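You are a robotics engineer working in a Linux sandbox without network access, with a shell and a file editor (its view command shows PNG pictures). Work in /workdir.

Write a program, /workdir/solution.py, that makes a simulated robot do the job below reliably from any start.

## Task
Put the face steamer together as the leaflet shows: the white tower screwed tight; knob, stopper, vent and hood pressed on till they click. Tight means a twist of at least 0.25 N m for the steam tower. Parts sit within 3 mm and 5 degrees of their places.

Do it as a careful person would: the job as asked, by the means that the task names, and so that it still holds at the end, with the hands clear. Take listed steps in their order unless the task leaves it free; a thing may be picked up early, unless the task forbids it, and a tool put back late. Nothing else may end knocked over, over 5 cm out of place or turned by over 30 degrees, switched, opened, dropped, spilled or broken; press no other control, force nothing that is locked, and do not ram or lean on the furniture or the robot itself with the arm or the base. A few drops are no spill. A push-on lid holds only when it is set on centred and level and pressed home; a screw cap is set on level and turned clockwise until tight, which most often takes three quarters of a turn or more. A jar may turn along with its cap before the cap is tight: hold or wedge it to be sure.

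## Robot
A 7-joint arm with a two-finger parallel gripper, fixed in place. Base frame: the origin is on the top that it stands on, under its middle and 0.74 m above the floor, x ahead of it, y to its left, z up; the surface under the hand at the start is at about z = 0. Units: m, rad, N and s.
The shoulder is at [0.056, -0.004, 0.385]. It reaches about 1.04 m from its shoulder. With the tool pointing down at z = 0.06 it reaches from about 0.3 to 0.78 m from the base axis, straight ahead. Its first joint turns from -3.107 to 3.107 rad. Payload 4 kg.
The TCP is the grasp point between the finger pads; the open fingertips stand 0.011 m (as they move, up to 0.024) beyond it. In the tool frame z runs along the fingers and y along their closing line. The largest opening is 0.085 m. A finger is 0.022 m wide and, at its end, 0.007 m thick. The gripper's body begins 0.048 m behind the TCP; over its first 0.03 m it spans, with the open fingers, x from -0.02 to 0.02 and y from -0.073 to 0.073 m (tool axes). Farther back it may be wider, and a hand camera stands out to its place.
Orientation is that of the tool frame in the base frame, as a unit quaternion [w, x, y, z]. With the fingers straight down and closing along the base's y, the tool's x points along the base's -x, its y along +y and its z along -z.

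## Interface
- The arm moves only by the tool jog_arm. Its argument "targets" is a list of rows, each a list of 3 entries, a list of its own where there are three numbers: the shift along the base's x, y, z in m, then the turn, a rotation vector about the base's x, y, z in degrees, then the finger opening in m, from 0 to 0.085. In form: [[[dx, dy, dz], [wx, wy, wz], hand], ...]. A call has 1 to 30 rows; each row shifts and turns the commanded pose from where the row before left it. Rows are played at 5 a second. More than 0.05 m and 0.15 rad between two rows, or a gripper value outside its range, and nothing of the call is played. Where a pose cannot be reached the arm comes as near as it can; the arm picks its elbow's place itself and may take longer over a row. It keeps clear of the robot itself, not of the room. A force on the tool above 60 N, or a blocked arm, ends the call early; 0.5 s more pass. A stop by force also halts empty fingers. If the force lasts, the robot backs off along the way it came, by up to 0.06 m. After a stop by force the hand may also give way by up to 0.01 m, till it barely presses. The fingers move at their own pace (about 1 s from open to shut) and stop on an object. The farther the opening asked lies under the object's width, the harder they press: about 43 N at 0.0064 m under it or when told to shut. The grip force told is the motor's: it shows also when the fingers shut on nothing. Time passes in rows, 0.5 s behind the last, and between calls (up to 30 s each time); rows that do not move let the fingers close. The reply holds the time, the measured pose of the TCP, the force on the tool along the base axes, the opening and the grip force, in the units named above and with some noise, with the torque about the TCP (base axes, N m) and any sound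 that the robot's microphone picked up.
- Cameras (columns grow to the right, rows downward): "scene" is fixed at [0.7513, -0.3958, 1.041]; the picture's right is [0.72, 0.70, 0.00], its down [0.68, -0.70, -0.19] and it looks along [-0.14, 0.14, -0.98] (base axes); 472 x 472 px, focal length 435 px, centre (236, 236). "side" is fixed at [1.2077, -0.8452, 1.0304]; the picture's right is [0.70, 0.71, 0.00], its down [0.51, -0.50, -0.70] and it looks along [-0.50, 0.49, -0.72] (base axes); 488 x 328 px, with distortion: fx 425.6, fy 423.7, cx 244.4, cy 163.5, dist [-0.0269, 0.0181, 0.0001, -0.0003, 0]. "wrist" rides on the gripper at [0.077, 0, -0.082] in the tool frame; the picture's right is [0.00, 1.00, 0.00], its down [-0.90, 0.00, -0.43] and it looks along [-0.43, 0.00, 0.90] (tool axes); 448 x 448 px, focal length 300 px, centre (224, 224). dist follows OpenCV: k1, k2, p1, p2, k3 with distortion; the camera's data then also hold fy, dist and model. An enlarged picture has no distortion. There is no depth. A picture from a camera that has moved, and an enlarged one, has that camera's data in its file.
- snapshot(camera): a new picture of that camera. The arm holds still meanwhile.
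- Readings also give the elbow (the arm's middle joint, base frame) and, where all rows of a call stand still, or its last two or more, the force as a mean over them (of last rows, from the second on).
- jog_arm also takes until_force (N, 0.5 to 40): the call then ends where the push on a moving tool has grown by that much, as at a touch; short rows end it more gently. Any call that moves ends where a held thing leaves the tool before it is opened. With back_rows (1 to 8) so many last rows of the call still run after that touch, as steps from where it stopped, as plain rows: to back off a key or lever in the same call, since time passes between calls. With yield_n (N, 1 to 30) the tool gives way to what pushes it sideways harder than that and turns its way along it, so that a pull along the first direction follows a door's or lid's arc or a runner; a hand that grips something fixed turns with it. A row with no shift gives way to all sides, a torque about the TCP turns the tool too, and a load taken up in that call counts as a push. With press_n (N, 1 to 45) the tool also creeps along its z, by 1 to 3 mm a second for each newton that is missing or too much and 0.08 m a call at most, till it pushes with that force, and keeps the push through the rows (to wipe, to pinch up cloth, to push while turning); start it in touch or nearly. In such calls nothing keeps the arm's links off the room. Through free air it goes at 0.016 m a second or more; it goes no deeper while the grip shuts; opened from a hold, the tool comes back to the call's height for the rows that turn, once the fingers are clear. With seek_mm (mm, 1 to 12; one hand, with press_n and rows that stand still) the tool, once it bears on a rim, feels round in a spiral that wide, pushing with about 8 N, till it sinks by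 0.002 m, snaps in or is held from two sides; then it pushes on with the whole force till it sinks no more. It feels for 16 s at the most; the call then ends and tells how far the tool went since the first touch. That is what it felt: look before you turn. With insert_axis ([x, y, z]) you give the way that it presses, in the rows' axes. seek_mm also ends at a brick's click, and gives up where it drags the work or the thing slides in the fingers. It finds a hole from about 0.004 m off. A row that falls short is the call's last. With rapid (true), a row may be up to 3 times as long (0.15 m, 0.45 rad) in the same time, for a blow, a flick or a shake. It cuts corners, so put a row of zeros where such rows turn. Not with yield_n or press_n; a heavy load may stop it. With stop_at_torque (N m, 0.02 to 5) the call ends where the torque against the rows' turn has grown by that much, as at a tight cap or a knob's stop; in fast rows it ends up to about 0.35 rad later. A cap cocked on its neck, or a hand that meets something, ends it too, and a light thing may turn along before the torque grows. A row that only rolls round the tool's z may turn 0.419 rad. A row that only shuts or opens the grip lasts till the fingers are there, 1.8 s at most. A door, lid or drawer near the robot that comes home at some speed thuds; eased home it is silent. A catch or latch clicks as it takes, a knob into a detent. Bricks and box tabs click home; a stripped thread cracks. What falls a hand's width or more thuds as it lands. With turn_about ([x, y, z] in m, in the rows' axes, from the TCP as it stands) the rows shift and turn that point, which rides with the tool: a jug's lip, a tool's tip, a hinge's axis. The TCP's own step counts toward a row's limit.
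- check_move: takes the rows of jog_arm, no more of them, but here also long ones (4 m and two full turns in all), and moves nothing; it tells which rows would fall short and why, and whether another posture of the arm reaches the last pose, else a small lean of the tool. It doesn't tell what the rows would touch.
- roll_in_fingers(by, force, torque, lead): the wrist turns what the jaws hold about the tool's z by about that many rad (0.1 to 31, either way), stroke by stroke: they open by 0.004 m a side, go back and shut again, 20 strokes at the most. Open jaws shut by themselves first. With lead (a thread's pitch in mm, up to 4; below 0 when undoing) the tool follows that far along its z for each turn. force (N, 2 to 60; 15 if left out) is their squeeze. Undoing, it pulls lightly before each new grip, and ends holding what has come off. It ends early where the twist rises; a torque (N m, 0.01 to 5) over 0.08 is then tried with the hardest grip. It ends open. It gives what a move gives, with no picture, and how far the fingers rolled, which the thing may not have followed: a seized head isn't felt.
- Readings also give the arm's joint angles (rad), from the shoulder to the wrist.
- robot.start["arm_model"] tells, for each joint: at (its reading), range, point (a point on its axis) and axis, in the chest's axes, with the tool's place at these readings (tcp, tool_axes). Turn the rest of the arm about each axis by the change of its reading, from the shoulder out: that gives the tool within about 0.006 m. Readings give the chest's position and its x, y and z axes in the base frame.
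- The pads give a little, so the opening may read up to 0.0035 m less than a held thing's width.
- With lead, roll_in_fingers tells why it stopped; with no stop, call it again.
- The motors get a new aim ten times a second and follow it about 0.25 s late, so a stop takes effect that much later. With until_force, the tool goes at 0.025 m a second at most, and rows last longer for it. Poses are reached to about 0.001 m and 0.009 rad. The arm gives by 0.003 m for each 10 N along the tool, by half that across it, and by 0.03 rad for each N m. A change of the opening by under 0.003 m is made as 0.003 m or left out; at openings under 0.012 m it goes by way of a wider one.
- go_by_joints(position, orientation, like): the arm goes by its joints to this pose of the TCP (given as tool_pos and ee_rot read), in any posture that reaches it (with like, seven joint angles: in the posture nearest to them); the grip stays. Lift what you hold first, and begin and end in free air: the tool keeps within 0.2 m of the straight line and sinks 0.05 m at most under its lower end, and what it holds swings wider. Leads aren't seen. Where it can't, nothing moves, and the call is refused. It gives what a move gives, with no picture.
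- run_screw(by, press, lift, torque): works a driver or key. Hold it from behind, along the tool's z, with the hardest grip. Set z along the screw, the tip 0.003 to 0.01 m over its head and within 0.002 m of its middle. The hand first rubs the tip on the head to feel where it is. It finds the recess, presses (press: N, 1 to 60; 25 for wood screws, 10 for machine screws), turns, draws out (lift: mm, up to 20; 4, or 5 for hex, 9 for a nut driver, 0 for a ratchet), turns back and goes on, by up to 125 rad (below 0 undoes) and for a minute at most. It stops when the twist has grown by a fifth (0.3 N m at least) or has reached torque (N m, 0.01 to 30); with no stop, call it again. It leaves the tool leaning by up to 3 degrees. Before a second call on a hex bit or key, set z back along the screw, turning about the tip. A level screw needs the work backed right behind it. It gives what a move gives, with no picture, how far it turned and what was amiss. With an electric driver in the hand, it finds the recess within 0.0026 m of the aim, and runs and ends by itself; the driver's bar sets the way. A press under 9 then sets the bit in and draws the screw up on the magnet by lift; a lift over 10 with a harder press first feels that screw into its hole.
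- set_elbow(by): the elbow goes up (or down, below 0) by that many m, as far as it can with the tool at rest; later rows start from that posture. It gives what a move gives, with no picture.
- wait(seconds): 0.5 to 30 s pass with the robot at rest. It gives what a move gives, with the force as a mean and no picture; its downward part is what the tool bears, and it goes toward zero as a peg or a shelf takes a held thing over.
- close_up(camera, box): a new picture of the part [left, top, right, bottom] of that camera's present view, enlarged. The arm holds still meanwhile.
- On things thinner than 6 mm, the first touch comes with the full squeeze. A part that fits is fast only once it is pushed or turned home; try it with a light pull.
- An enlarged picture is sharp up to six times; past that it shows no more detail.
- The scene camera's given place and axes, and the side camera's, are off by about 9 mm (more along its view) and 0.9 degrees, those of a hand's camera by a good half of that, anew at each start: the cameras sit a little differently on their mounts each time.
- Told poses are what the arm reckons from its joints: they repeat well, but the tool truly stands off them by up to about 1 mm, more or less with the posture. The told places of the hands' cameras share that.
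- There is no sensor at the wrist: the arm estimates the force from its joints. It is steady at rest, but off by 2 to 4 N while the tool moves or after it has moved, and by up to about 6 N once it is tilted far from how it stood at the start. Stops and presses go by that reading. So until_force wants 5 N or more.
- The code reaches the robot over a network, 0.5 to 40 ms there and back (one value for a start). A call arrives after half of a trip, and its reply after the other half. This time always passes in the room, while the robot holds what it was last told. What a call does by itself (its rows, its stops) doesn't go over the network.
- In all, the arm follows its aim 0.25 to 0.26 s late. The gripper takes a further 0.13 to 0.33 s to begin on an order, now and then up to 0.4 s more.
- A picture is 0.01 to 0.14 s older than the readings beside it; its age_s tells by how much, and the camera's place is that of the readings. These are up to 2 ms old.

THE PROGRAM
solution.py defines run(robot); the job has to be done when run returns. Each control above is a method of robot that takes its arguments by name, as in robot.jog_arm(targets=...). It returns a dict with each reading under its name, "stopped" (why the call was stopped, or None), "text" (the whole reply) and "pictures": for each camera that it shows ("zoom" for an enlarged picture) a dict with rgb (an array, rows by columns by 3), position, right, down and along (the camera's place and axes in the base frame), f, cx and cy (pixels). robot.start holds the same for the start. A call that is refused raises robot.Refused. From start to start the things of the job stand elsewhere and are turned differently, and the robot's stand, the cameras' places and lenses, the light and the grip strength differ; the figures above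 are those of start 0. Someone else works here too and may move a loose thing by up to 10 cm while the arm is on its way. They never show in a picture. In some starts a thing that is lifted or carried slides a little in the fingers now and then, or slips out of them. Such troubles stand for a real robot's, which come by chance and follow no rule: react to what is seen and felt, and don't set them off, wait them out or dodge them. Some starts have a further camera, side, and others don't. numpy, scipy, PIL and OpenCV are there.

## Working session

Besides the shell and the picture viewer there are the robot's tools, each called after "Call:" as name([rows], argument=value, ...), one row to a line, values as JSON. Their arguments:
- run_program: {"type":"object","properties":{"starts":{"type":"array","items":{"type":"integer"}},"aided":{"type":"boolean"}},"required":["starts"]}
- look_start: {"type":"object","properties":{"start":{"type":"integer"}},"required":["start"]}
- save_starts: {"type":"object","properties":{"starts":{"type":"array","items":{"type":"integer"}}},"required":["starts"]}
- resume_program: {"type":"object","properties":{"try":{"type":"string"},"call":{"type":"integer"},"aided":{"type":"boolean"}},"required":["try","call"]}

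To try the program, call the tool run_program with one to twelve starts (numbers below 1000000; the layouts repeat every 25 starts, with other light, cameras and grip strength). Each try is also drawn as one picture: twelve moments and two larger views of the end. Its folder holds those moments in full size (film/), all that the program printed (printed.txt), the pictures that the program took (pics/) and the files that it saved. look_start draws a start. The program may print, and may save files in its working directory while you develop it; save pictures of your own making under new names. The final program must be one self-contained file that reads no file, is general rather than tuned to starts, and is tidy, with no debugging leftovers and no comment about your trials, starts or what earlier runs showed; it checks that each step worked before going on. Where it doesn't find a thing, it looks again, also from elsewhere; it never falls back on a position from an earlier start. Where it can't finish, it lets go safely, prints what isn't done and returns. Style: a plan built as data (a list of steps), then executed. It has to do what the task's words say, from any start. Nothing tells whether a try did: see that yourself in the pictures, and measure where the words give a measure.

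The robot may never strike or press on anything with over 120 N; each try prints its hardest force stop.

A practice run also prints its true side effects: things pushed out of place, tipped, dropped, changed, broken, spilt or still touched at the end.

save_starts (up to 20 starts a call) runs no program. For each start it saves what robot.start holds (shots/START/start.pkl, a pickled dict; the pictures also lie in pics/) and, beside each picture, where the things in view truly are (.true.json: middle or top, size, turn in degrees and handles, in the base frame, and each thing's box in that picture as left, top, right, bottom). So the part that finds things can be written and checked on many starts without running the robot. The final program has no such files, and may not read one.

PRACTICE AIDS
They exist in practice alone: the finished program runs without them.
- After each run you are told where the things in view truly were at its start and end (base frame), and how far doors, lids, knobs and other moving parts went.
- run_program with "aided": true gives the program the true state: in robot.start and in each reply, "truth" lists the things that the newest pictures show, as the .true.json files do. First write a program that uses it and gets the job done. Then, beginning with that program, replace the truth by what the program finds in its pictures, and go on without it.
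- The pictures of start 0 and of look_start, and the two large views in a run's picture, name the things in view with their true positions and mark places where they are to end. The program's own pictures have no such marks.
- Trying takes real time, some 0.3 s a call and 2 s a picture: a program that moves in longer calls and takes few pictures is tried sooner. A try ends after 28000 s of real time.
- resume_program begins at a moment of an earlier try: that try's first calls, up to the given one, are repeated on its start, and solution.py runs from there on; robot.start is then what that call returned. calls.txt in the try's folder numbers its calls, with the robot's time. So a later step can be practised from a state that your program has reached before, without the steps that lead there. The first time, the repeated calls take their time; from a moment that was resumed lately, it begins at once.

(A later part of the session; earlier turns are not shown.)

View /workdir/w/a.png

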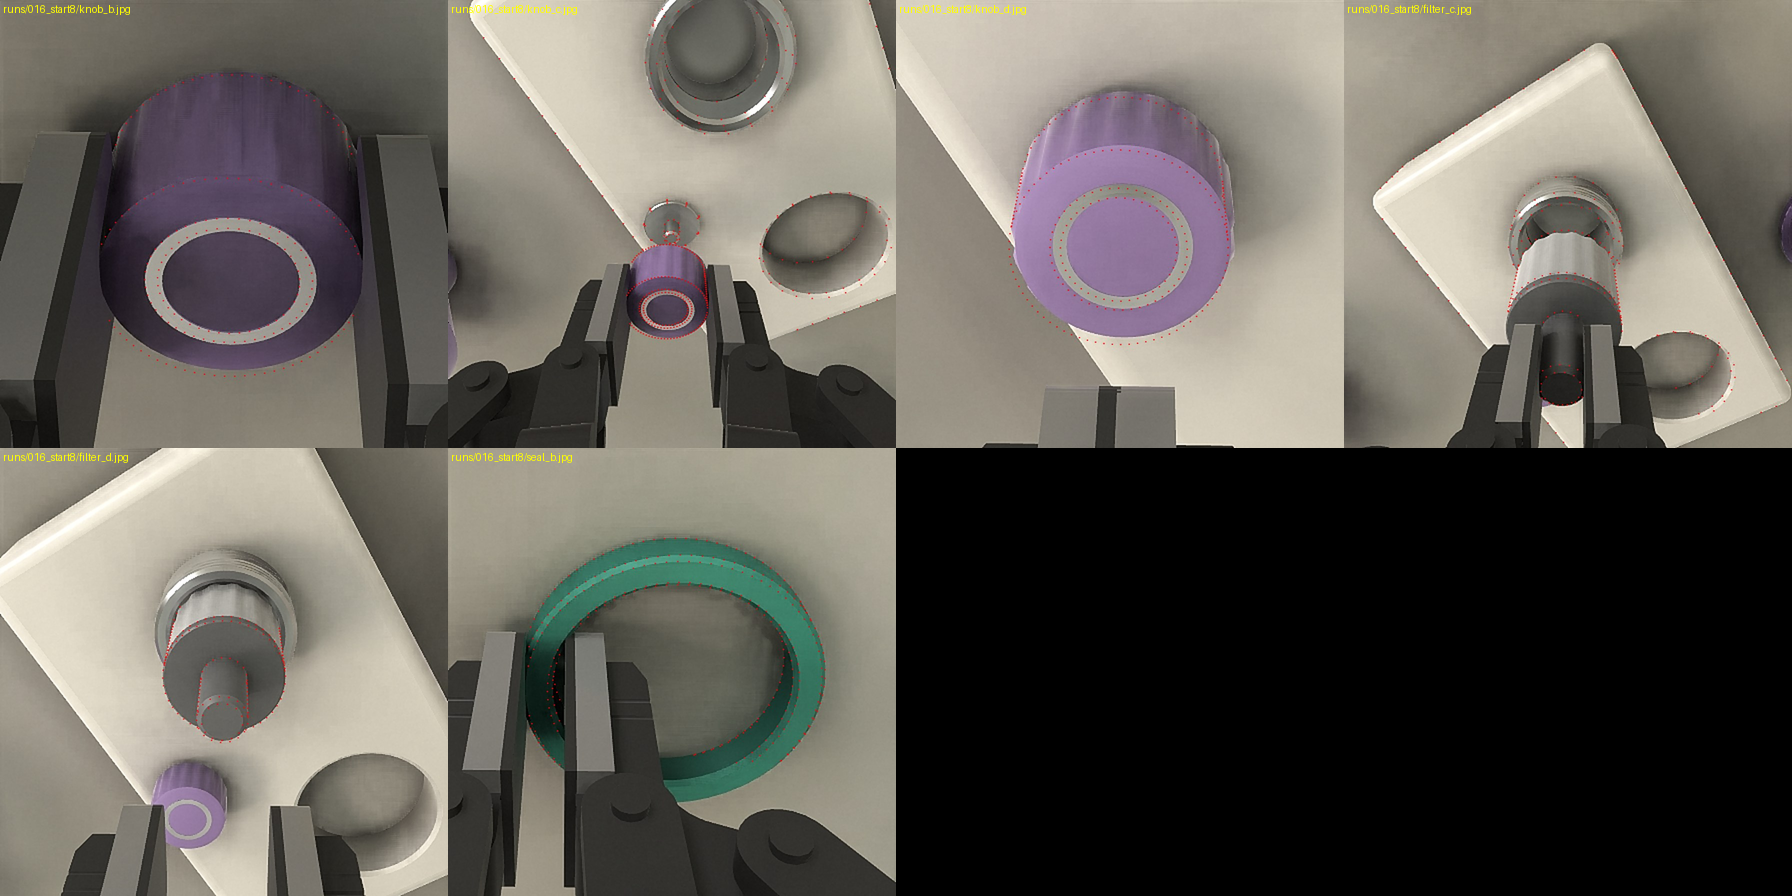

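```bash
cd /workdir; wc -l w/src/*.py w/dev/*.py; cat w/src/1_geometry.py w/src/2_shapes.py
```

```text
  172 w/src/1_geometry.py
  225 w/src/2_shapes.py
  175 w/src/3_vision.py
  127 w/src/4_arm.py
  149 w/src/5_cell.py
   49 w/dev/common.py
   91 w/dev/exp1.py
   13 w/dev/exp2.py
   13 w/dev/exp3.py
   19 w/dev/exp4.py
   32 w/dev/exp5.py
   98 w/dev/exp6.py
   12 w/dev/exp7.py
 1175 total
"""Put the face steamer together as its leaflet shows.

The things are found by matching models of their shapes to the edges and colours in the pictures.
Grasps and paths are chosen against those models, and PLAN lists the leaflet's steps.
Lengths are in metres, except in the tables of shapes, which are in millimetres.
"""
import heapq
import itertools
import re
from collections import namedtuple
from functools import lru_cache

import cv2
import numpy as np
from scipy.spatial.transform import Rotation

MM = 0.001
DEG = np.pi / 180
UP = np.array([0.0, 0.0, 1.0])


class Setback(Exception):
    """Something did not work as planned; the step may be tried again."""


# ------------------------------------------------------------------------------------- geometry

def norm(v):
    return np.linalg.norm(v, axis=-1)


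def unit(v):
    return v / np.maximum(norm(v), 1e-12)[..., None]


def wrap(angle):
    return (angle + np.pi) % (2 * np.pi) - np.pi


def turn(vector):
    return Rotation.from_rotvec(vector).as_matrix()


def turn_between(R_from, R_to):
    return Rotation.from_matrix(R_to @ R_from.T).as_rotvec()


def about_z(angle):
    c, s = np.cos(angle), np.sin(angle)
    return np.array([[c, -s, 0], [s, c, 0], [0, 0, 1]])


def about_y(angle):
    c, s = np.cos(angle), np.sin(angle)
    return np.array([[c, 0, s], [0, 1, 0], [-s, 0, c]])


def swing_to(axis):
    """The shortest turn, as a rotation vector, that takes the z axis to this one."""
    side = np.cross(UP, axis)
    return unit(side) * np.arctan2(norm(side), axis[2])


class Pose(namedtuple("Pose", "p R")):
    """A place and an orientation."""

    def out(self, points):
        return points @ self.R.T + self.p

    def into(self, points):
        return (points - self.p) @ self.R

    def times(self, other):
        return Pose(self.out(other.p), self.R @ other.R)

    def inverse(self):
        return Pose(-self.p @ self.R, self.R.T)

    def shifted(self, shift):
        return Pose(self.p + shift, self.R)

    def turned(self, vector, centre):
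        R = turn(vector)
        return Pose(centre + R @ (self.p - centre), R @ self.R)


def sample(image, u, v):
    """The image's interpolated values at columns u and rows v."""
    shape, count = u.shape + image.shape[2:], u.size
    if count == 0:
        return np.zeros(shape, np.float32)
    width = min(count, 4096)
    maps = [np.resize(a.astype(np.float32), (-(-count // width), width)) for a in (u, v)]
    values = cv2.remap(image, *maps, cv2.INTER_LINEAR, borderMode=cv2.BORDER_REPLICATE)
    return values.reshape((-1,) + image.shape[2:])[:count].reshape(shape)


def box_distance(points, centre, half):
    over = np.abs(points - centre) - half
    return norm(np.maximum(over, 0)) + np.minimum(over.max(-1), 0)


def line_points(a, b, step):
    """Points along a straight edge, and its direction at each."""
    count = max(1, int(norm(b - a) / step))
    share = (np.arange(count)[:, None] + 0.5) / count
    return a + (b - a) * share, np.tile(unit(b - a), (count, 1))


def ring_points(radius, height, step):
    """Points round a level circle, and its direction at each."""
    angle = np.linspace(0, 2 * np.pi, max(8, int(2 * np.pi * radius / step)), endpoint=False)
    c, s = np.cos(angle), np.sin(angle)
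    return np.stack([radius * c, radius * s, 0 * c + height], 1), np.stack([-s, c, 0 * c], 1)


def joined(pieces):
    return tuple(np.vstack(column) for column in zip(*pieces))


class Lathe:
    """A round shape: a (radius, height) profile, listed anticlockwise, and lines painted on it."""

    CELL = 0.00025
    RIM = 0.004

    def __init__(self, profile, lines=()):
        start = np.array(profile, float) * MM
        end = np.roll(start, -1, 0)
        normal = unit(end - start)[:, ::-1] * [1, -1]
        sharp = ((normal * np.roll(normal, 1, 0)).sum(1) < 0.9) & (start[:, 0] > 0)
        self.rings = np.vstack([start[sharp], np.reshape(lines, (-1, 2)) * MM])
        self.walls = [wall for wall in zip(start, end, normal) if wall[0][0] + wall[1][0] > 0]
        self.radius, self.height = start.max(0)
        self.centre = UP * self.height / 2
        self.size = np.hypot(self.radius, self.height / 2)
        self.field = self.distance_field()
        rings = [ring_points(*a + (b - a) * t, 0.005)[0] for a, b, _ in self.walls
                 for t in np.arange(0, 1, 0.005 / norm(b - a))]
        self.skin = np.vstack(rings)

    def distance_field(self):
        r, z = np.meshgrid(np.arange(0, self.radius + self.RIM, self.CELL),
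                           np.arange(-self.RIM, self.height + self.RIM, self.CELL))
        grid = np.stack([r, z], -1)
        distance, inside = np.ones(r.shape), np.zeros(r.shape, bool)
        for a, b, _ in self.walls:
            share = np.clip((grid - a) @ (b - a) / norm(b - a) ** 2, 0, 1)
            distance = np.minimum(distance, norm(grid - a - share[..., None] * (b - a)))
            if a[1] != b[1]:
                crossing = a[0] + (z - a[1]) / (b[1] - a[1]) * (b[0] - a[0])
                inside ^= ((a[1] > z) != (b[1] > z)) & (r < crossing)
        return np.where(inside, -distance, distance).astype(np.float32)

    def distance(self, points):
        u = np.hypot(points[..., 0], points[..., 1]) / self.CELL
        v = (points[..., 2] + self.RIM) / self.CELL
        near_u, near_v = np.minimum(u, self.field.shape[1] - 1), np.clip(v, 0, len(self.field) - 1)
        return sample(self.field, near_u, near_v) + np.hypot(u - near_u, v - near_v) * self.CELL

    def outline(self, eye, step):
        """Points and directions of the edges that can show to an eye at this place."""
        pieces = [ring_points(r, z, step) for r, z in self.rings]
        away, side = max(np.hypot(eye[0], eye[1]), 1e-6), np.arctan2(eye[1], eye[0])
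        for a, b, normal in self.walls:
            if normal[0] > 0.05 and norm(b - a) > step:
                cosine = (a[0] - normal[1] * (eye[2] - a[1]) / normal[0]) / away
                for sign in (-1, 1) if abs(cosine) < 1 else ():
                    plane = np.array([about_z(side + sign * np.arccos(cosine))[:, 0], UP])
                    pieces.append(line_points(a @ plane, b @ plane, step))
        return joined(pieces)


# ------------------------------------------------------------------------------------- the things

class SteamerBase:
    """A rounded box with the boiler's neck, the knob's shaft and the tank's well on top."""

    NECK = np.array([-42, 8, 52]) * MM
    SHAFT = np.array([8, -37, 52]) * MM
    WELL = np.array([50, 12, 28]) * MM
    ROUNDING = 0.0063
    MIDDLE = np.array([0, 0, 26.7]) * MM
    CORE = np.array([92.2, 56.2, 25.3]) * MM - ROUNDING
    centre, size, radius, height = MIDDLE, 0.11, 0.108, 0.072

    def __init__(self):
        self.fittings = [
            (self.NECK, Lathe([(16.4, 0), (21.2, 0), (21.2, 18.5), (19.7, 20), (17.9, 20),
                               (16.4, 18.5)])),
            (self.SHAFT, Lathe([(0, 0), (11.3, 0), (11.3, 0.9), (10.7, 1.5), (3, 1.5), (3, 9.5),
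                                (2.2, 10.3), (0, 10.3)]))]
        self.hollows = [
            (self.WELL, Lathe([(0, 0), (25.6, 0), (25.6, 22.5), (27.1, 24), (27.1, 27), (0, 27)])),
            (self.NECK - UP * 0.02, Lathe([(0, 0), (16.4, 0), (16.4, 23), (0, 23)]))]

    def distance(self, points):
        distance = box_distance(points, self.MIDDLE, self.CORE) - self.ROUNDING
        for place, hollow in self.hollows:
            distance = np.maximum(distance, -hollow.distance(points - place))
        for place, fitting in self.fittings:
            distance = np.minimum(distance, fitting.distance(points - place))
        return distance

    def outline(self, eye, step):
        pieces = []
        for place, fitting in self.fittings:
            points, directions = fitting.outline(eye - place, step)
            pieces.append((points + place, directions))
        for radius, height in self.hollows[0][1].rings[:3]:
            points, directions = ring_points(radius, height, step)
            pieces.append((points + self.WELL, directions))
        axes = np.eye(3)
        for i, a, b, sign in itertools.product(range(3), (-1, 1), (-1, 1), (-1, 1)):
            u, v, along = axes[i - 1] * a, axes[i - 2] * b, axes[i] * self.CORE
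            middle = self.MIDDLE + (u + v) * self.CORE
            sight = (eye - middle) * (1 - axes[i])
            sine = min(1, self.ROUNDING / norm(sight))
            normal = unit(sight) * sine + sign * np.cross(axes[i], unit(sight)) * np.sqrt(1 - sine ** 2)
            if normal @ u >= 0 and normal @ v >= 0:
                middle = middle + normal * self.ROUNDING
                pieces.append(line_points(middle - along, middle + along, step))
        return joined(pieces)


class Leaflet:
    """A card on a folded stand. It faces -y, and the wall is behind it."""

    HALF_WIDTH, HALF_DEPTH = 0.21, 0.0965
    centre, size, radius, height = UP * 0.133, 0.27, 0.23, 0.265
    FACE = unit(np.array([0, -0.265, 0.186]))

    def distance(self, points):
        x, y, z = np.moveaxis(points, -1, 0)
        front = (points + [0, self.HALF_DEPTH, 0]) @ self.FACE
        card = np.max([np.abs(x) - self.HALF_WIDTH, front, z - self.height, -y - self.HALF_DEPTH], 0)
        return np.minimum(card, self.HALF_DEPTH + 0.01 - y)


SHAPES = {
    "base": SteamerBase(),
    "leaflet": Leaflet(),
    "knob": Lathe([(0, 6), (3.2, 6), (3.2, 0), (12.6, 0), (12.6, 15.9), (0, 15.9)],
                  [(6.7, 15.9), (7.9, 15.9)]),
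    "filter": Lathe([(0, 0), (15.3, 0), (16, 0.7), (16, 33.3), (6, 33.3), (6, 56.8), (4.8, 58),
                     (0, 58)], [(16, 29.9)]),
    "seal": Lathe([(21.5, 0.9), (22.4, 0), (26.3, 0), (27.1, 0.8), (27.1, 7.2), (26.3, 8),
                   (22.4, 8), (21.5, 7.1)]),
    "tower": Lathe([(22.3, 0), (26.8, 0), (26.8, 62), (22, 62), (22, 74), (18.2, 74), (17, 72.8),
                    (17, 56), (22.3, 56)], [(26.8, 16.4)]),
    "cup": Lathe([(0, 0), (15.8, 0), (16.4, 0.6), (16.4, 22.2), (20.1, 22.2), (20.1, 29.9),
                  (14.5, 29.9), (13.2, 28.6), (13.2, 4), (0, 4)]),
    "wick": Lathe([(0, 0), (11.4, 0), (12.6, 1.2), (12.6, 34.8), (11.4, 36), (0, 36)]),
    "tank": Lathe([(0, 0), (24, 0), (25.2, 1.2), (25.2, 73.3), (21.6, 80.5), (13.2, 83.3),
                   (13.2, 92), (10.8, 92), (10.8, 60), (0, 60)]),
    "stopper": Lathe([(0, 0), (9.8, 0), (10.6, 0.8), (10.6, 9), (15, 9), (15, 18.5), (13.6, 19.9),
                      (0, 19.9)]),
    "vent": Lathe([(22.4, 0), (29, 0), (29, 3), (25.4, 3), (25.4, 34), (24.4, 35), (0, 35), (0, 32),
                   (22.4, 32)]),
    "hood": Lathe([(26, 0), (29.2, 0), (29.2, 13.8), (53.2, 54), (53.2, 65.1), (52.3, 66),
                   (50.2, 66), (50.2, 53.8), (26, 13.8)]),
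}

# How a part is held: the width between the pads, the band of heights that they bear on, how far
# down the fingertips may go when the part is to be fitted, and the pads' distance from its axis.
Hold = namedtuple("Hold", "width low high fitting offset")
HOLDS = {name: Hold(*np.array(values) * MM) for name, values in {
    "knob": (25.6, 2.5, 16, 3, 0),
    "filter": (12, 35, 58, 42, 0),
    "seal": (7.9, 2, 8, 3.5, 22.8),
    "tower": (53.6, 28, 62, 32, 0),
    "cup": (40, 14, 30, 23.5, 0),
    "wick": (25, 10, 34, 27.5, 0),
    "tank": (50.4, 42, 73, 48, 0),
    "stopper": (30, 5, 18, 10.5, 0),
    "vent": (50.6, 7, 33, 10, 0),
    "hood": (4, 55, 66, 55, 51.3),
}.items()}


class Thing:
    """A shape at a pose."""

    def __init__(self, name, pose):
        self.name, self.shape, self.pose = name, SHAPES[name], pose

    @property
    def centre(self):
        return self.pose.out(self.shape.centre)

    @property
    def tilt(self):
        return np.arccos(np.clip(self.pose.R[2, 2], -1, 1))

    def distance(self, points):
        return self.shape.distance(self.pose.into(points))


# ------------------------------------------------------------------------------------- the robot

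SHOULDER = np.array([0.06, 0.0, 0.385])
UPPER_ARM, FOREARM, WRIST_TO_TCP = 0.4208, 0.3143, 0.3095
WRIST_RANGE = (0.256, 0.722)
HEADROOM = 0.575  # the wrist stays this low, because lamps hang over the table
STAND = (np.array([-0.09, 0.0, 0.0]), np.array([0.215, 0.125, 0.1]))
CAMERA = Pose(np.array([0.077, 0.0, -0.082]),
              np.column_stack([[0, 1, 0], unit(np.array([-0.903, 0, -0.43])),
                               unit(np.array([-0.43, 0, 0.903]))]))
FINGERS_DOWN = np.diag([1.0, -1.0, -1.0])
OPEN = 0.085


def fingertip(gap):
    """How far the fingertips stand beyond the TCP."""
    return np.interp(gap / MM, (0, 12, 25, 40, 55, 70, 85),
                     (23.9, 24.1, 23.7, 22.3, 19.8, 16.2, 10.8)) * MM


@lru_cache(None)
def hand_boxes(gap_mm):
    """The hand as boxes (centre, half size) in the tool frame; the first four are the fingers."""
    y, z = gap_mm / 2, fingertip(gap_mm * MM) / MM
    paired = [(11, y, y + 7, z - 38, z), (7.5, y + 7, y + 14, z - 46, z - 6),
              (18, y + 1, y + 14, z - 50, z - 38), (14, y + 14, y + 32, z - 60, z - 41)]
    spans = [((-x, x), sorted((s * y0, s * y1)), (z0, z1))
             for x, y0, y1, z0, z1 in paired for s in (-1, 1)]
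    spans += [((-20, 20), (-70, 70), (-96, -48)), ((-38, 38), (-38, 38), (-160, -97)),
              ((36, 97), (-16, 16), (-120, -80)), ((-56, -32), (-18, 18), (-121, -81)),
              ((30, 78), (-50, 50), (-172, -133)), ((-42, 42), (-42, 42), (-350, -160))]
    spans = np.array(spans) * MM
    return list(zip(spans.mean(2), (spans[..., 1] - spans[..., 0]) / 2))


@lru_cache(None)
def hand_skin(gap_mm):
    """Points on the hand's surface, and for each whether it lies on a finger."""
    points, on_finger = [], []
    for index, (centre, half) in enumerate(hand_boxes(gap_mm)):
        step = 0.008 if index < 4 else 0.014 if index < 9 else 0.025
        sides = [np.linspace(-1, 1, int(np.ceil(2 * h / step)) + 1) for h in half]
        grid = np.array(list(itertools.product(*sides)))
        points.append(centre + half * grid[np.abs(grid).max(1) == 1])
        on_finger += [index < 4] * len(points[-1])
    return np.vstack(points), np.array(on_finger)


def bearing(point):
    """The direction of a point as seen from the arm's first joint."""
    return np.arctan2(point[1] - SHOULDER[1], point[0] - SHOULDER[0])


def tool_axes(heading, lean=0.0):
    """The tool with its camera on the side of this heading and the fingers leaning that way."""
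    return about_z(heading) @ about_y(-lean) @ FINGERS_DOWN


def posture(tool):
    """The joint angles that reach this pose with the elbow up, or None."""
    wrist = tool.p - WRIST_TO_TCP * tool.R[:, 2] - SHOULDER
    span = norm(wrist)
    if not WRIST_RANGE[0] <= span <= WRIST_RANGE[1] or wrist[2] + SHOULDER[2] > HEADROOM:
        return None
    first = np.arctan2(wrist[1], wrist[0])
    elbow = np.arccos((span ** 2 - UPPER_ARM ** 2 - FOREARM ** 2) / (2 * UPPER_ARM * FOREARM))
    second = (np.arctan2(norm(wrist[:2]), wrist[2])
              - np.arctan2(FOREARM * np.sin(elbow), UPPER_ARM + FOREARM * np.cos(elbow)))
    rest = (about_z(first) @ about_y(second + elbow)).T @ tool.R @ about_z(np.pi)
    roll = np.arctan(rest[1, 2] / (rest[0, 2] + 1e-9)) if norm(rest[:2, 2]) > 0.02 else 0.0
    rest = about_z(-roll) @ rest
    bend = np.arctan2(rest[0, 2], rest[2, 2])
    twist = -np.arctan2(rest[1, 0], rest[1, 1])
    if abs(bend) > 1.92 or abs(twist) > 2.75:
        return None
    return np.array([first, second, 0, elbow, -roll, bend, twist])


def to_polar(tool):
    """A pose as bearing, radius, height, lean (two numbers) and twist, which blend well on a path."""
    side = bearing(tool.p)
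    R = about_z(-side) @ tool.R @ FINGERS_DOWN
    lean = swing_to(R[:, 2])
    twist = turn(-lean) @ R
    return np.array([side, norm((tool.p - SHOULDER)[:2]), tool.p[2], lean[0], lean[1],
                     np.arctan2(twist[1, 0], twist[0, 0])])


def from_polar(polar):
    """The pose for these polar numbers, drawn in or pushed out as far as the arm's reach demands."""
    side, radius, height, lean_x, lean_y, twist = polar
    R = turn([lean_x, lean_y, 0]) @ about_z(twist) @ FINGERS_DOWN
    back = WRIST_TO_TCP * R[:, 2]
    across = back[1] ** 2 + (height - back[2] - SHOULDER[2]) ** 2
    near, far = (back[0] + np.sqrt(max(span ** 2 - across, 0.1 ** 2))
                 for span in (WRIST_RANGE[0] + 1e-5, WRIST_RANGE[1] - 1e-5))
    place = about_z(side) @ [np.clip(radius, near, far), 0, height] + SHOULDER * [1, 1, 0]
    return Pose(place, about_z(side) @ R)
```

```bash
cd /workdir; cat w/src/3_vision.py w/src/4_arm.py
```

```text
# ------------------------------------------------------------------------------------- vision

class View:
    """A picture and its camera. `mount` holds the camera's offset from its told pose."""

    def __init__(self, picture, mount, gap=None):
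        self.rgb, self.f, self.mount, self.gap = picture["rgb"], picture["f"], mount, gap
        self.middle = np.array([picture["cx"], picture["cy"]]) - 0.5
        axes = np.column_stack([picture[key] for key in ("right", "down", "along")])
        self.told = Pose(np.array(picture["position"]), Rotation.from_matrix(axes).as_matrix())
        self.tool = None if gap is None else self.told.times(CAMERA.inverse())
        self.gradients = {}

    @property
    def eye(self):
        return self.told.times(Pose(self.mount[:3], turn(self.mount[3:])))

    def project(self, points):
        local = self.eye.into(points)
        return self.middle + self.f * local[..., :2] / np.maximum(local[..., 2:], 1e-3)

    def at_height(self, pixels, height):
        """Where the rays through these pixels come down to this height."""
        eye = self.eye
        flat = (pixels - self.middle) / self.f
        rays = np.concatenate([flat, np.ones_like(flat[..., :1])], -1) @ eye.R.T
        return eye.p + rays * (height - eye.p[2]) / np.minimum(rays[..., 2:], -1e-3)

    def shows(self, pixels, border=3):
        return ((pixels > border) & (pixels < np.array(self.rgb.shape[1::-1]) - 1 - border)).all(-1)

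    def pixel_size(self, point):
        return max(self.eye.into(point)[2], 0.02) / self.f

    def blur_for(self, length, point):
        """The blur, in pixels, for matching edges to about this length at this point."""
        return 2 ** (round(2 * np.log2(max(1.0, length / self.pixel_size(point)))) / 2)

    def normals(self, points, directions):
        along = unit(self.project(points + directions * 1e-4) - self.project(points))
        return along[..., ::-1] * [-1, 1]

    def edge_strength(self, pixels, normals, blur):
        """How surely (0 to 1) and how strongly an edge with this normal passes each pixel."""
        if blur not in self.gradients:
            light = np.log(self.rgb.astype(np.float32) + 20)
            band = cv2.GaussianBlur(light, (0, 0), blur) - cv2.GaussianBlur(light, (0, 0), 3 * blur)
            slopes = [cv2.Sobel(band, cv2.CV_32F, *order, scale=blur / 2) for order in ((1, 0), (0, 1))]
            self.gradients[blur] = slopes, max(0.025, 3 * np.median(np.abs(slopes[0][::3, ::3])))
        slopes, noise = self.gradients[blur]
        dx, dy = (sample(slope, pixels[..., 0], pixels[..., 1]) for slope in slopes)
        nx, ny = normals[..., :1].astype(np.float32), normals[..., 1:].astype(np.float32)
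        strength = np.maximum(norm(dx * nx + dy * ny) - norm(dy * nx - dx * ny), 0) / 3 ** 0.5
        return strength ** 2 / (strength ** 2 + noise ** 2), strength

    def nearest_edges(self, pixels, normals, blur):
        """The offset along each normal to the most likely edge nearby, and a weight for it."""
        steps = np.linspace(-3, 3, 13)
        probes = pixels[:, None] + normals[:, None] * steps[:, None] * blur
        sure, strength = self.edge_strength(probes, normals[:, None], blur)
        before, here, after = strength[:, :-2], strength[:, 1:-1], strength[:, 2:]
        peak = (here >= before) & (here > after)
        best = np.arange(len(pixels)), np.argmax(peak * here * np.exp(-steps[1:-1] ** 2 / 6), 1)
        between = (before - after)[best] / np.minimum((before - 2 * here + after)[best], -1e-9) / 4
        return (steps[1:-1][best[1]] + between * peak[best]) * blur, (peak * sure[:, 1:-1])[best]

    def unhidden(self, points, thing, others):
        """Which of a thing's points the camera sees past the thing itself, others and the hand."""
        eye = self.eye.p
        rays = unit(eye - points)[:, None]
        depths = np.r_[np.arange(0.0006, 0.004, 0.0008), np.arange(0.004, 2 * thing.shape.size, 0.003)]
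        seen = thing.distance(points[:, None] + rays * depths[:, None]).min(1) > -0.00015
        for other in others:
            if other.name not in (thing.name, "leaflet"):
                nearest = (rays[:, 0] * (other.centre - points)).sum(1)
                passing = points + rays[:, 0] * np.maximum(nearest, 0)[:, None]
                close = seen & (norm(passing - other.centre) < other.shape.size)
                depths = np.arange(-other.shape.size, other.shape.size, 0.003)
                depths = np.maximum(nearest[close, None] + depths, 0.002)
                probes = points[close, None] + rays[close] * depths[..., None]
                seen[close] = other.distance(probes).min(1) > 0.0004
        if self.tool is not None:
            seen &= ~self.behind_hand(points)
        return seen

    def behind_hand(self, points):
        start = self.tool.into(self.eye.p)
        ray = self.tool.into(points) - start + 1e-9
        hidden = np.zeros(len(points), bool)
        for centre, half in hand_boxes(round(self.gap / MM))[:9]:
            ends = [(centre + sign * (half + 0.001) - start) / ray for sign in (-1, 1)]
            enter, leave = np.minimum(*ends).max(1), np.maximum(*ends).min(1)
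            hidden |= (enter < leave) & (enter < 1) & (leave > 0)
        return hidden

    def edges(self, thing, others, count):
        """Points on a thing's visible edges, their directions, and the share not hidden or cut off."""
        step = 20 * thing.shape.size / count
        points, directions = thing.shape.outline(thing.pose.into(self.eye.p), step)
        points, directions = thing.pose.out(points), directions @ thing.pose.R.T
        seen = self.unhidden(points, thing, others) & self.shows(self.project(points))
        return points[seen], directions[seen], seen.sum() / count


def freedom(shift, spin=(0, 0, 0), axes=np.eye(3)):
    """How far a fit may be expected to shift (mm) and turn (degrees) a thing along these axes."""
    return np.kron(np.eye(2), axes) * np.r_[np.multiply(shift, MM), np.multiply(spin, DEG)]


ON_TABLE = freedom((10, 10, 0), (0, 0, 10))
COARSE, FINE = (0.002, 0.002, 0.001, 0.0005, 0.0005), (0.0005, 0.00025, 0.00025, 0.00025)


def refine(thing, views, others, free, lengths, mount_free=None):
    """Move a thing, and with mount_free the views' camera too, till its edges lie on the pictures'."""
    spread = np.zeros(6) if mount_free is None else mount_free
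    total = np.zeros(12)
    for length in lengths:
        slopes, offsets, weights, blurs = [], [], [], []
        for view in views:
            points, directions, _ = view.edges(thing, others, 400)
            if len(points) < 10:
                continue
            eye, blur = view.eye, view.blur_for(length, thing.centre)
            normals = view.normals(points, directions)
            offset, weight = view.nearest_edges(view.project(points), normals, blur)
            local = eye.into(points)
            pull = np.c_[normals, -(normals * local[:, :2]).sum(1) / local[:, 2]] * view.f / local[:, 2:]
            world = pull @ eye.R.T
            slopes.append(np.c_[np.c_[world, np.cross(points - thing.centre, world)] @ free,
                                -np.c_[pull, np.cross(local, pull)] * spread])
            offsets.append(offset)
            weights.append(weight)
            blurs.append(np.full(len(points), blur))
        if not slopes:
            return
        blur = np.concatenate(blurs)
        slope, offset = np.vstack(slopes) / blur[:, None], np.concatenate(offsets) / blur
        step = np.zeros(12)
        for _ in range(6):
            weight = 0.5 * np.concatenate(weights) / (1 + ((offset - slope @ step) / 0.7) ** 2)
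            step = np.linalg.solve(slope.T @ (slope * weight[:, None]) + np.eye(12),
                                   slope.T @ (weight * offset) - total)
        total += step
        move = free @ step[:6]
        thing.pose = thing.pose.turned(move[3:], thing.centre).shifted(move[:3])
        views[0].mount += spread * step[6:]


def edge_match(thing, view, others, length=0.0005):
    """The share of a thing's visible edges that the picture shows, and how much of it is in view."""
    points, directions, share = view.edges(thing, others, 300)
    if len(points) < 10:
        return 0.0, 0.0
    blur = view.blur_for(length, thing.centre)
    offset, weight = view.nearest_edges(view.project(points), view.normals(points, directions), blur)
    return (weight * np.exp(-(offset / blur) ** 2 / 2)).mean(), share


def best_shifts(thing, view, others, reach, step, axes=np.eye(3)[:2], count=3):
    """The shifts along two axes, within reach, at which a thing's edges match best, with scores."""
    points, directions, _ = view.edges(thing, others, 110)
    if len(points) < 10:
        return []
    line = np.arange(-int(reach / step), int(reach / step) + 1) * step
    shifts = np.stack(np.meshgrid(line, line), -1) @ axes
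    pixels = view.project(points + shifts[:, :, None])
    blur = view.blur_for(0.6 * step, thing.centre)
    sure, strength = view.edge_strength(pixels, view.normals(points, directions), blur)
    scores = ((sure + strength / (strength + 0.2)) * view.shows(pixels)).mean(-1).astype(np.float32)
    peaks = np.argwhere(scores >= cv2.dilate(scores, np.ones((5, 5))))
    peaks = sorted(map(tuple, peaks), key=lambda peak: -scores[peak])[:count]
    return [(scores[peak], shifts[peak]) for peak in peaks]


# ------------------------------------------------------------------------------------- the arm

def blend(start, end, step=0.04, angle=0.13):
    """Poses along the straight line from one pose to another, without the first."""
    shift, spin = end.p - start.p, turn_between(start.R, end.R)
    count = int(max(norm(shift) / step, norm(spin) / angle)) + 1
    return [Pose(start.p + shift * t, turn(spin * t) @ start.R) for t in np.arange(1, count + 1) / count]


def sweep(start, end):
    """Poses from one set of polar numbers to another, each a row's length at most from the last."""
    shares = np.linspace(0, 1, 13)
    poses = [from_polar(start + (end - start) * t) for t in shares]
    rows = np.cumsum([0] + [1e-6 + max(norm(b.p - a.p) / 0.036, norm(turn_between(a.R, b.R)) / 0.12)
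                            for a, b in zip(poses, poses[1:])])
    marks = np.linspace(0, rows[-1], int(rows[-1]) + 2)[1:]
    return [from_polar(start + (end - start) * t) for t in np.interp(marks, rows, shares)]


class Arm:
    """The robot's controls. `aim` is the commanded pose, `tool` the measured one."""

    def __init__(self, robot):
        self.robot, self.reading = robot, robot.start
        self.aim, self.grip = self.tool, min(OPEN, self.gap)
        self.mounts = {"wrist": np.zeros(6), "scene": np.zeros(6)}
        self.lenses = {name: robot.start["pictures"][name] for name in self.mounts}
        self.clicked = False

    @property
    def tool(self):
        w, x, y, z = self.reading["ee_rot"]
        return Pose(np.array(self.reading["tool_pos"]), Rotation.from_quat([x, y, z, w]).as_matrix())

    @property
    def gap(self):
        return self.reading["finger_gap"]

    @property
    def force(self):
        return np.array(self.reading["contact_force"])

    def call(self, control, **arguments):
        self.reading = getattr(self.robot, control)(**arguments)
        self.clicked |= bool(re.search(r"heard:.*(click|snap)", self.reading["text"]))

    def follow(self, poses, **options):
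        """Go through these poses; returns why the arm stopped early, or None."""
        poses = [pose for a, b in zip([self.aim] + poses, poses) for pose in blend(a, b, 0.049, 0.145)]
        for first in range(0, len(poses), 30):
            rows = []
            for pose in poses[first:first + 30]:
                rows.append([(pose.p - self.aim.p).tolist(),
                             (turn_between(self.aim.R, pose.R) / DEG).tolist(), float(self.grip)])
                self.aim = pose
            self.call("jog_arm", targets=rows, **options)
            if self.reading["stopped"] or "press_n" in options:
                self.aim = self.tool
                return self.reading["stopped"]
        return None

    def move(self, poses):
        """Go through these poses in free air."""
        goal, stopped = poses[-1], self.follow(poses)
        for _ in range(3):
            miss = norm(self.tool.p - goal.p) + 0.1 * norm(turn_between(self.tool.R, goal.R))
            if miss < 0.005 and not stopped:
                return
            if stopped or miss > 0.03 or norm(self.force) > 10 or "out of reach" in self.reading["text"]:
                break
            self.aim = self.tool
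            stopped = self.follow([goal])
        self.aim = self.tool
        raise Setback(f"the arm did not get where it should ({stopped or 'it fell short'})")

    def shift(self, shift, step=0.03):
        self.move(blend(self.aim, self.aim.shifted(shift), step))

    def trim(self, goal, within=0.0007):
        """Correct the aim till the measured pose is the goal."""
        for _ in range(5):
            shift, spin = goal.p - self.tool.p, turn_between(self.tool.R, goal.R)
            if norm(shift * [1, 1, 0.7]) < within and norm(spin) < 0.015 or norm(self.force) > 10:
                break
            spin *= norm(spin) > 0.012
            self.follow([Pose(self.aim.p + 0.7 * shift, turn(spin) @ self.aim.R)])

    def feel(self, shift, force=8.0, step=0.002):
        """Move slowly till the tool meets something; returns whether it did."""
        return bool(self.follow(blend(self.aim, self.aim.shifted(shift), step), until_force=force))

    def press(self, force, rows=6, **options):
        """Push straight down with this force."""
        return self.follow([self.aim] * rows, press_n=force, insert_axis=[0, 0, -1], **options)

    def set_grip(self, gap):
        self.grip = float(np.clip(gap, 0, OPEN))
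        self.follow([self.aim])

    def raise_elbow(self):
        """Bring the elbow back up if it has drifted to one side, where a wall may be."""
        wrist = self.tool.p - WRIST_TO_TCP * self.tool.R[:, 2]
        if abs((self.reading["elbow"] - SHOULDER) @ about_z(bearing(wrist))[:, 1]) > 0.1:
            self.call("set_elbow", by=0.1)

    def jump(self, goal):
        """Go to a pose by the joints, in the posture with the elbow up."""
        x, y, z, w = Rotation.from_matrix(goal.R).as_quat().tolist()
        self.call("go_by_joints", position=goal.p.tolist(), orientation=[w, x, y, z],
                  like=posture(goal).tolist())
        self.aim = self.tool

    def look(self, camera="wrist", at=None, size=None):
        """A new picture, if asked enlarged to show a ball of this size round that point."""
        mount, gap = self.mounts[camera], self.gap if camera == "wrist" else None
        if at is None:
            return View(self.robot.snapshot(camera=camera)["pictures"][camera], mount, gap)
        whole = View(self.lenses[camera], mount)
        if camera == "wrist":
            whole.told = self.tool.times(CAMERA)
        extent = np.array(whole.rgb.shape[1::-1])
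        half = np.clip(size / whole.pixel_size(at), extent.min() / 12, extent.min() / 2)
        middle = np.clip(whole.project(at), half, extent - half)
        reply = self.robot.close_up(camera=camera, box=np.r_[middle - half, middle + half].tolist())
        return View(reply["pictures"]["zoom"], mount, gap)
```

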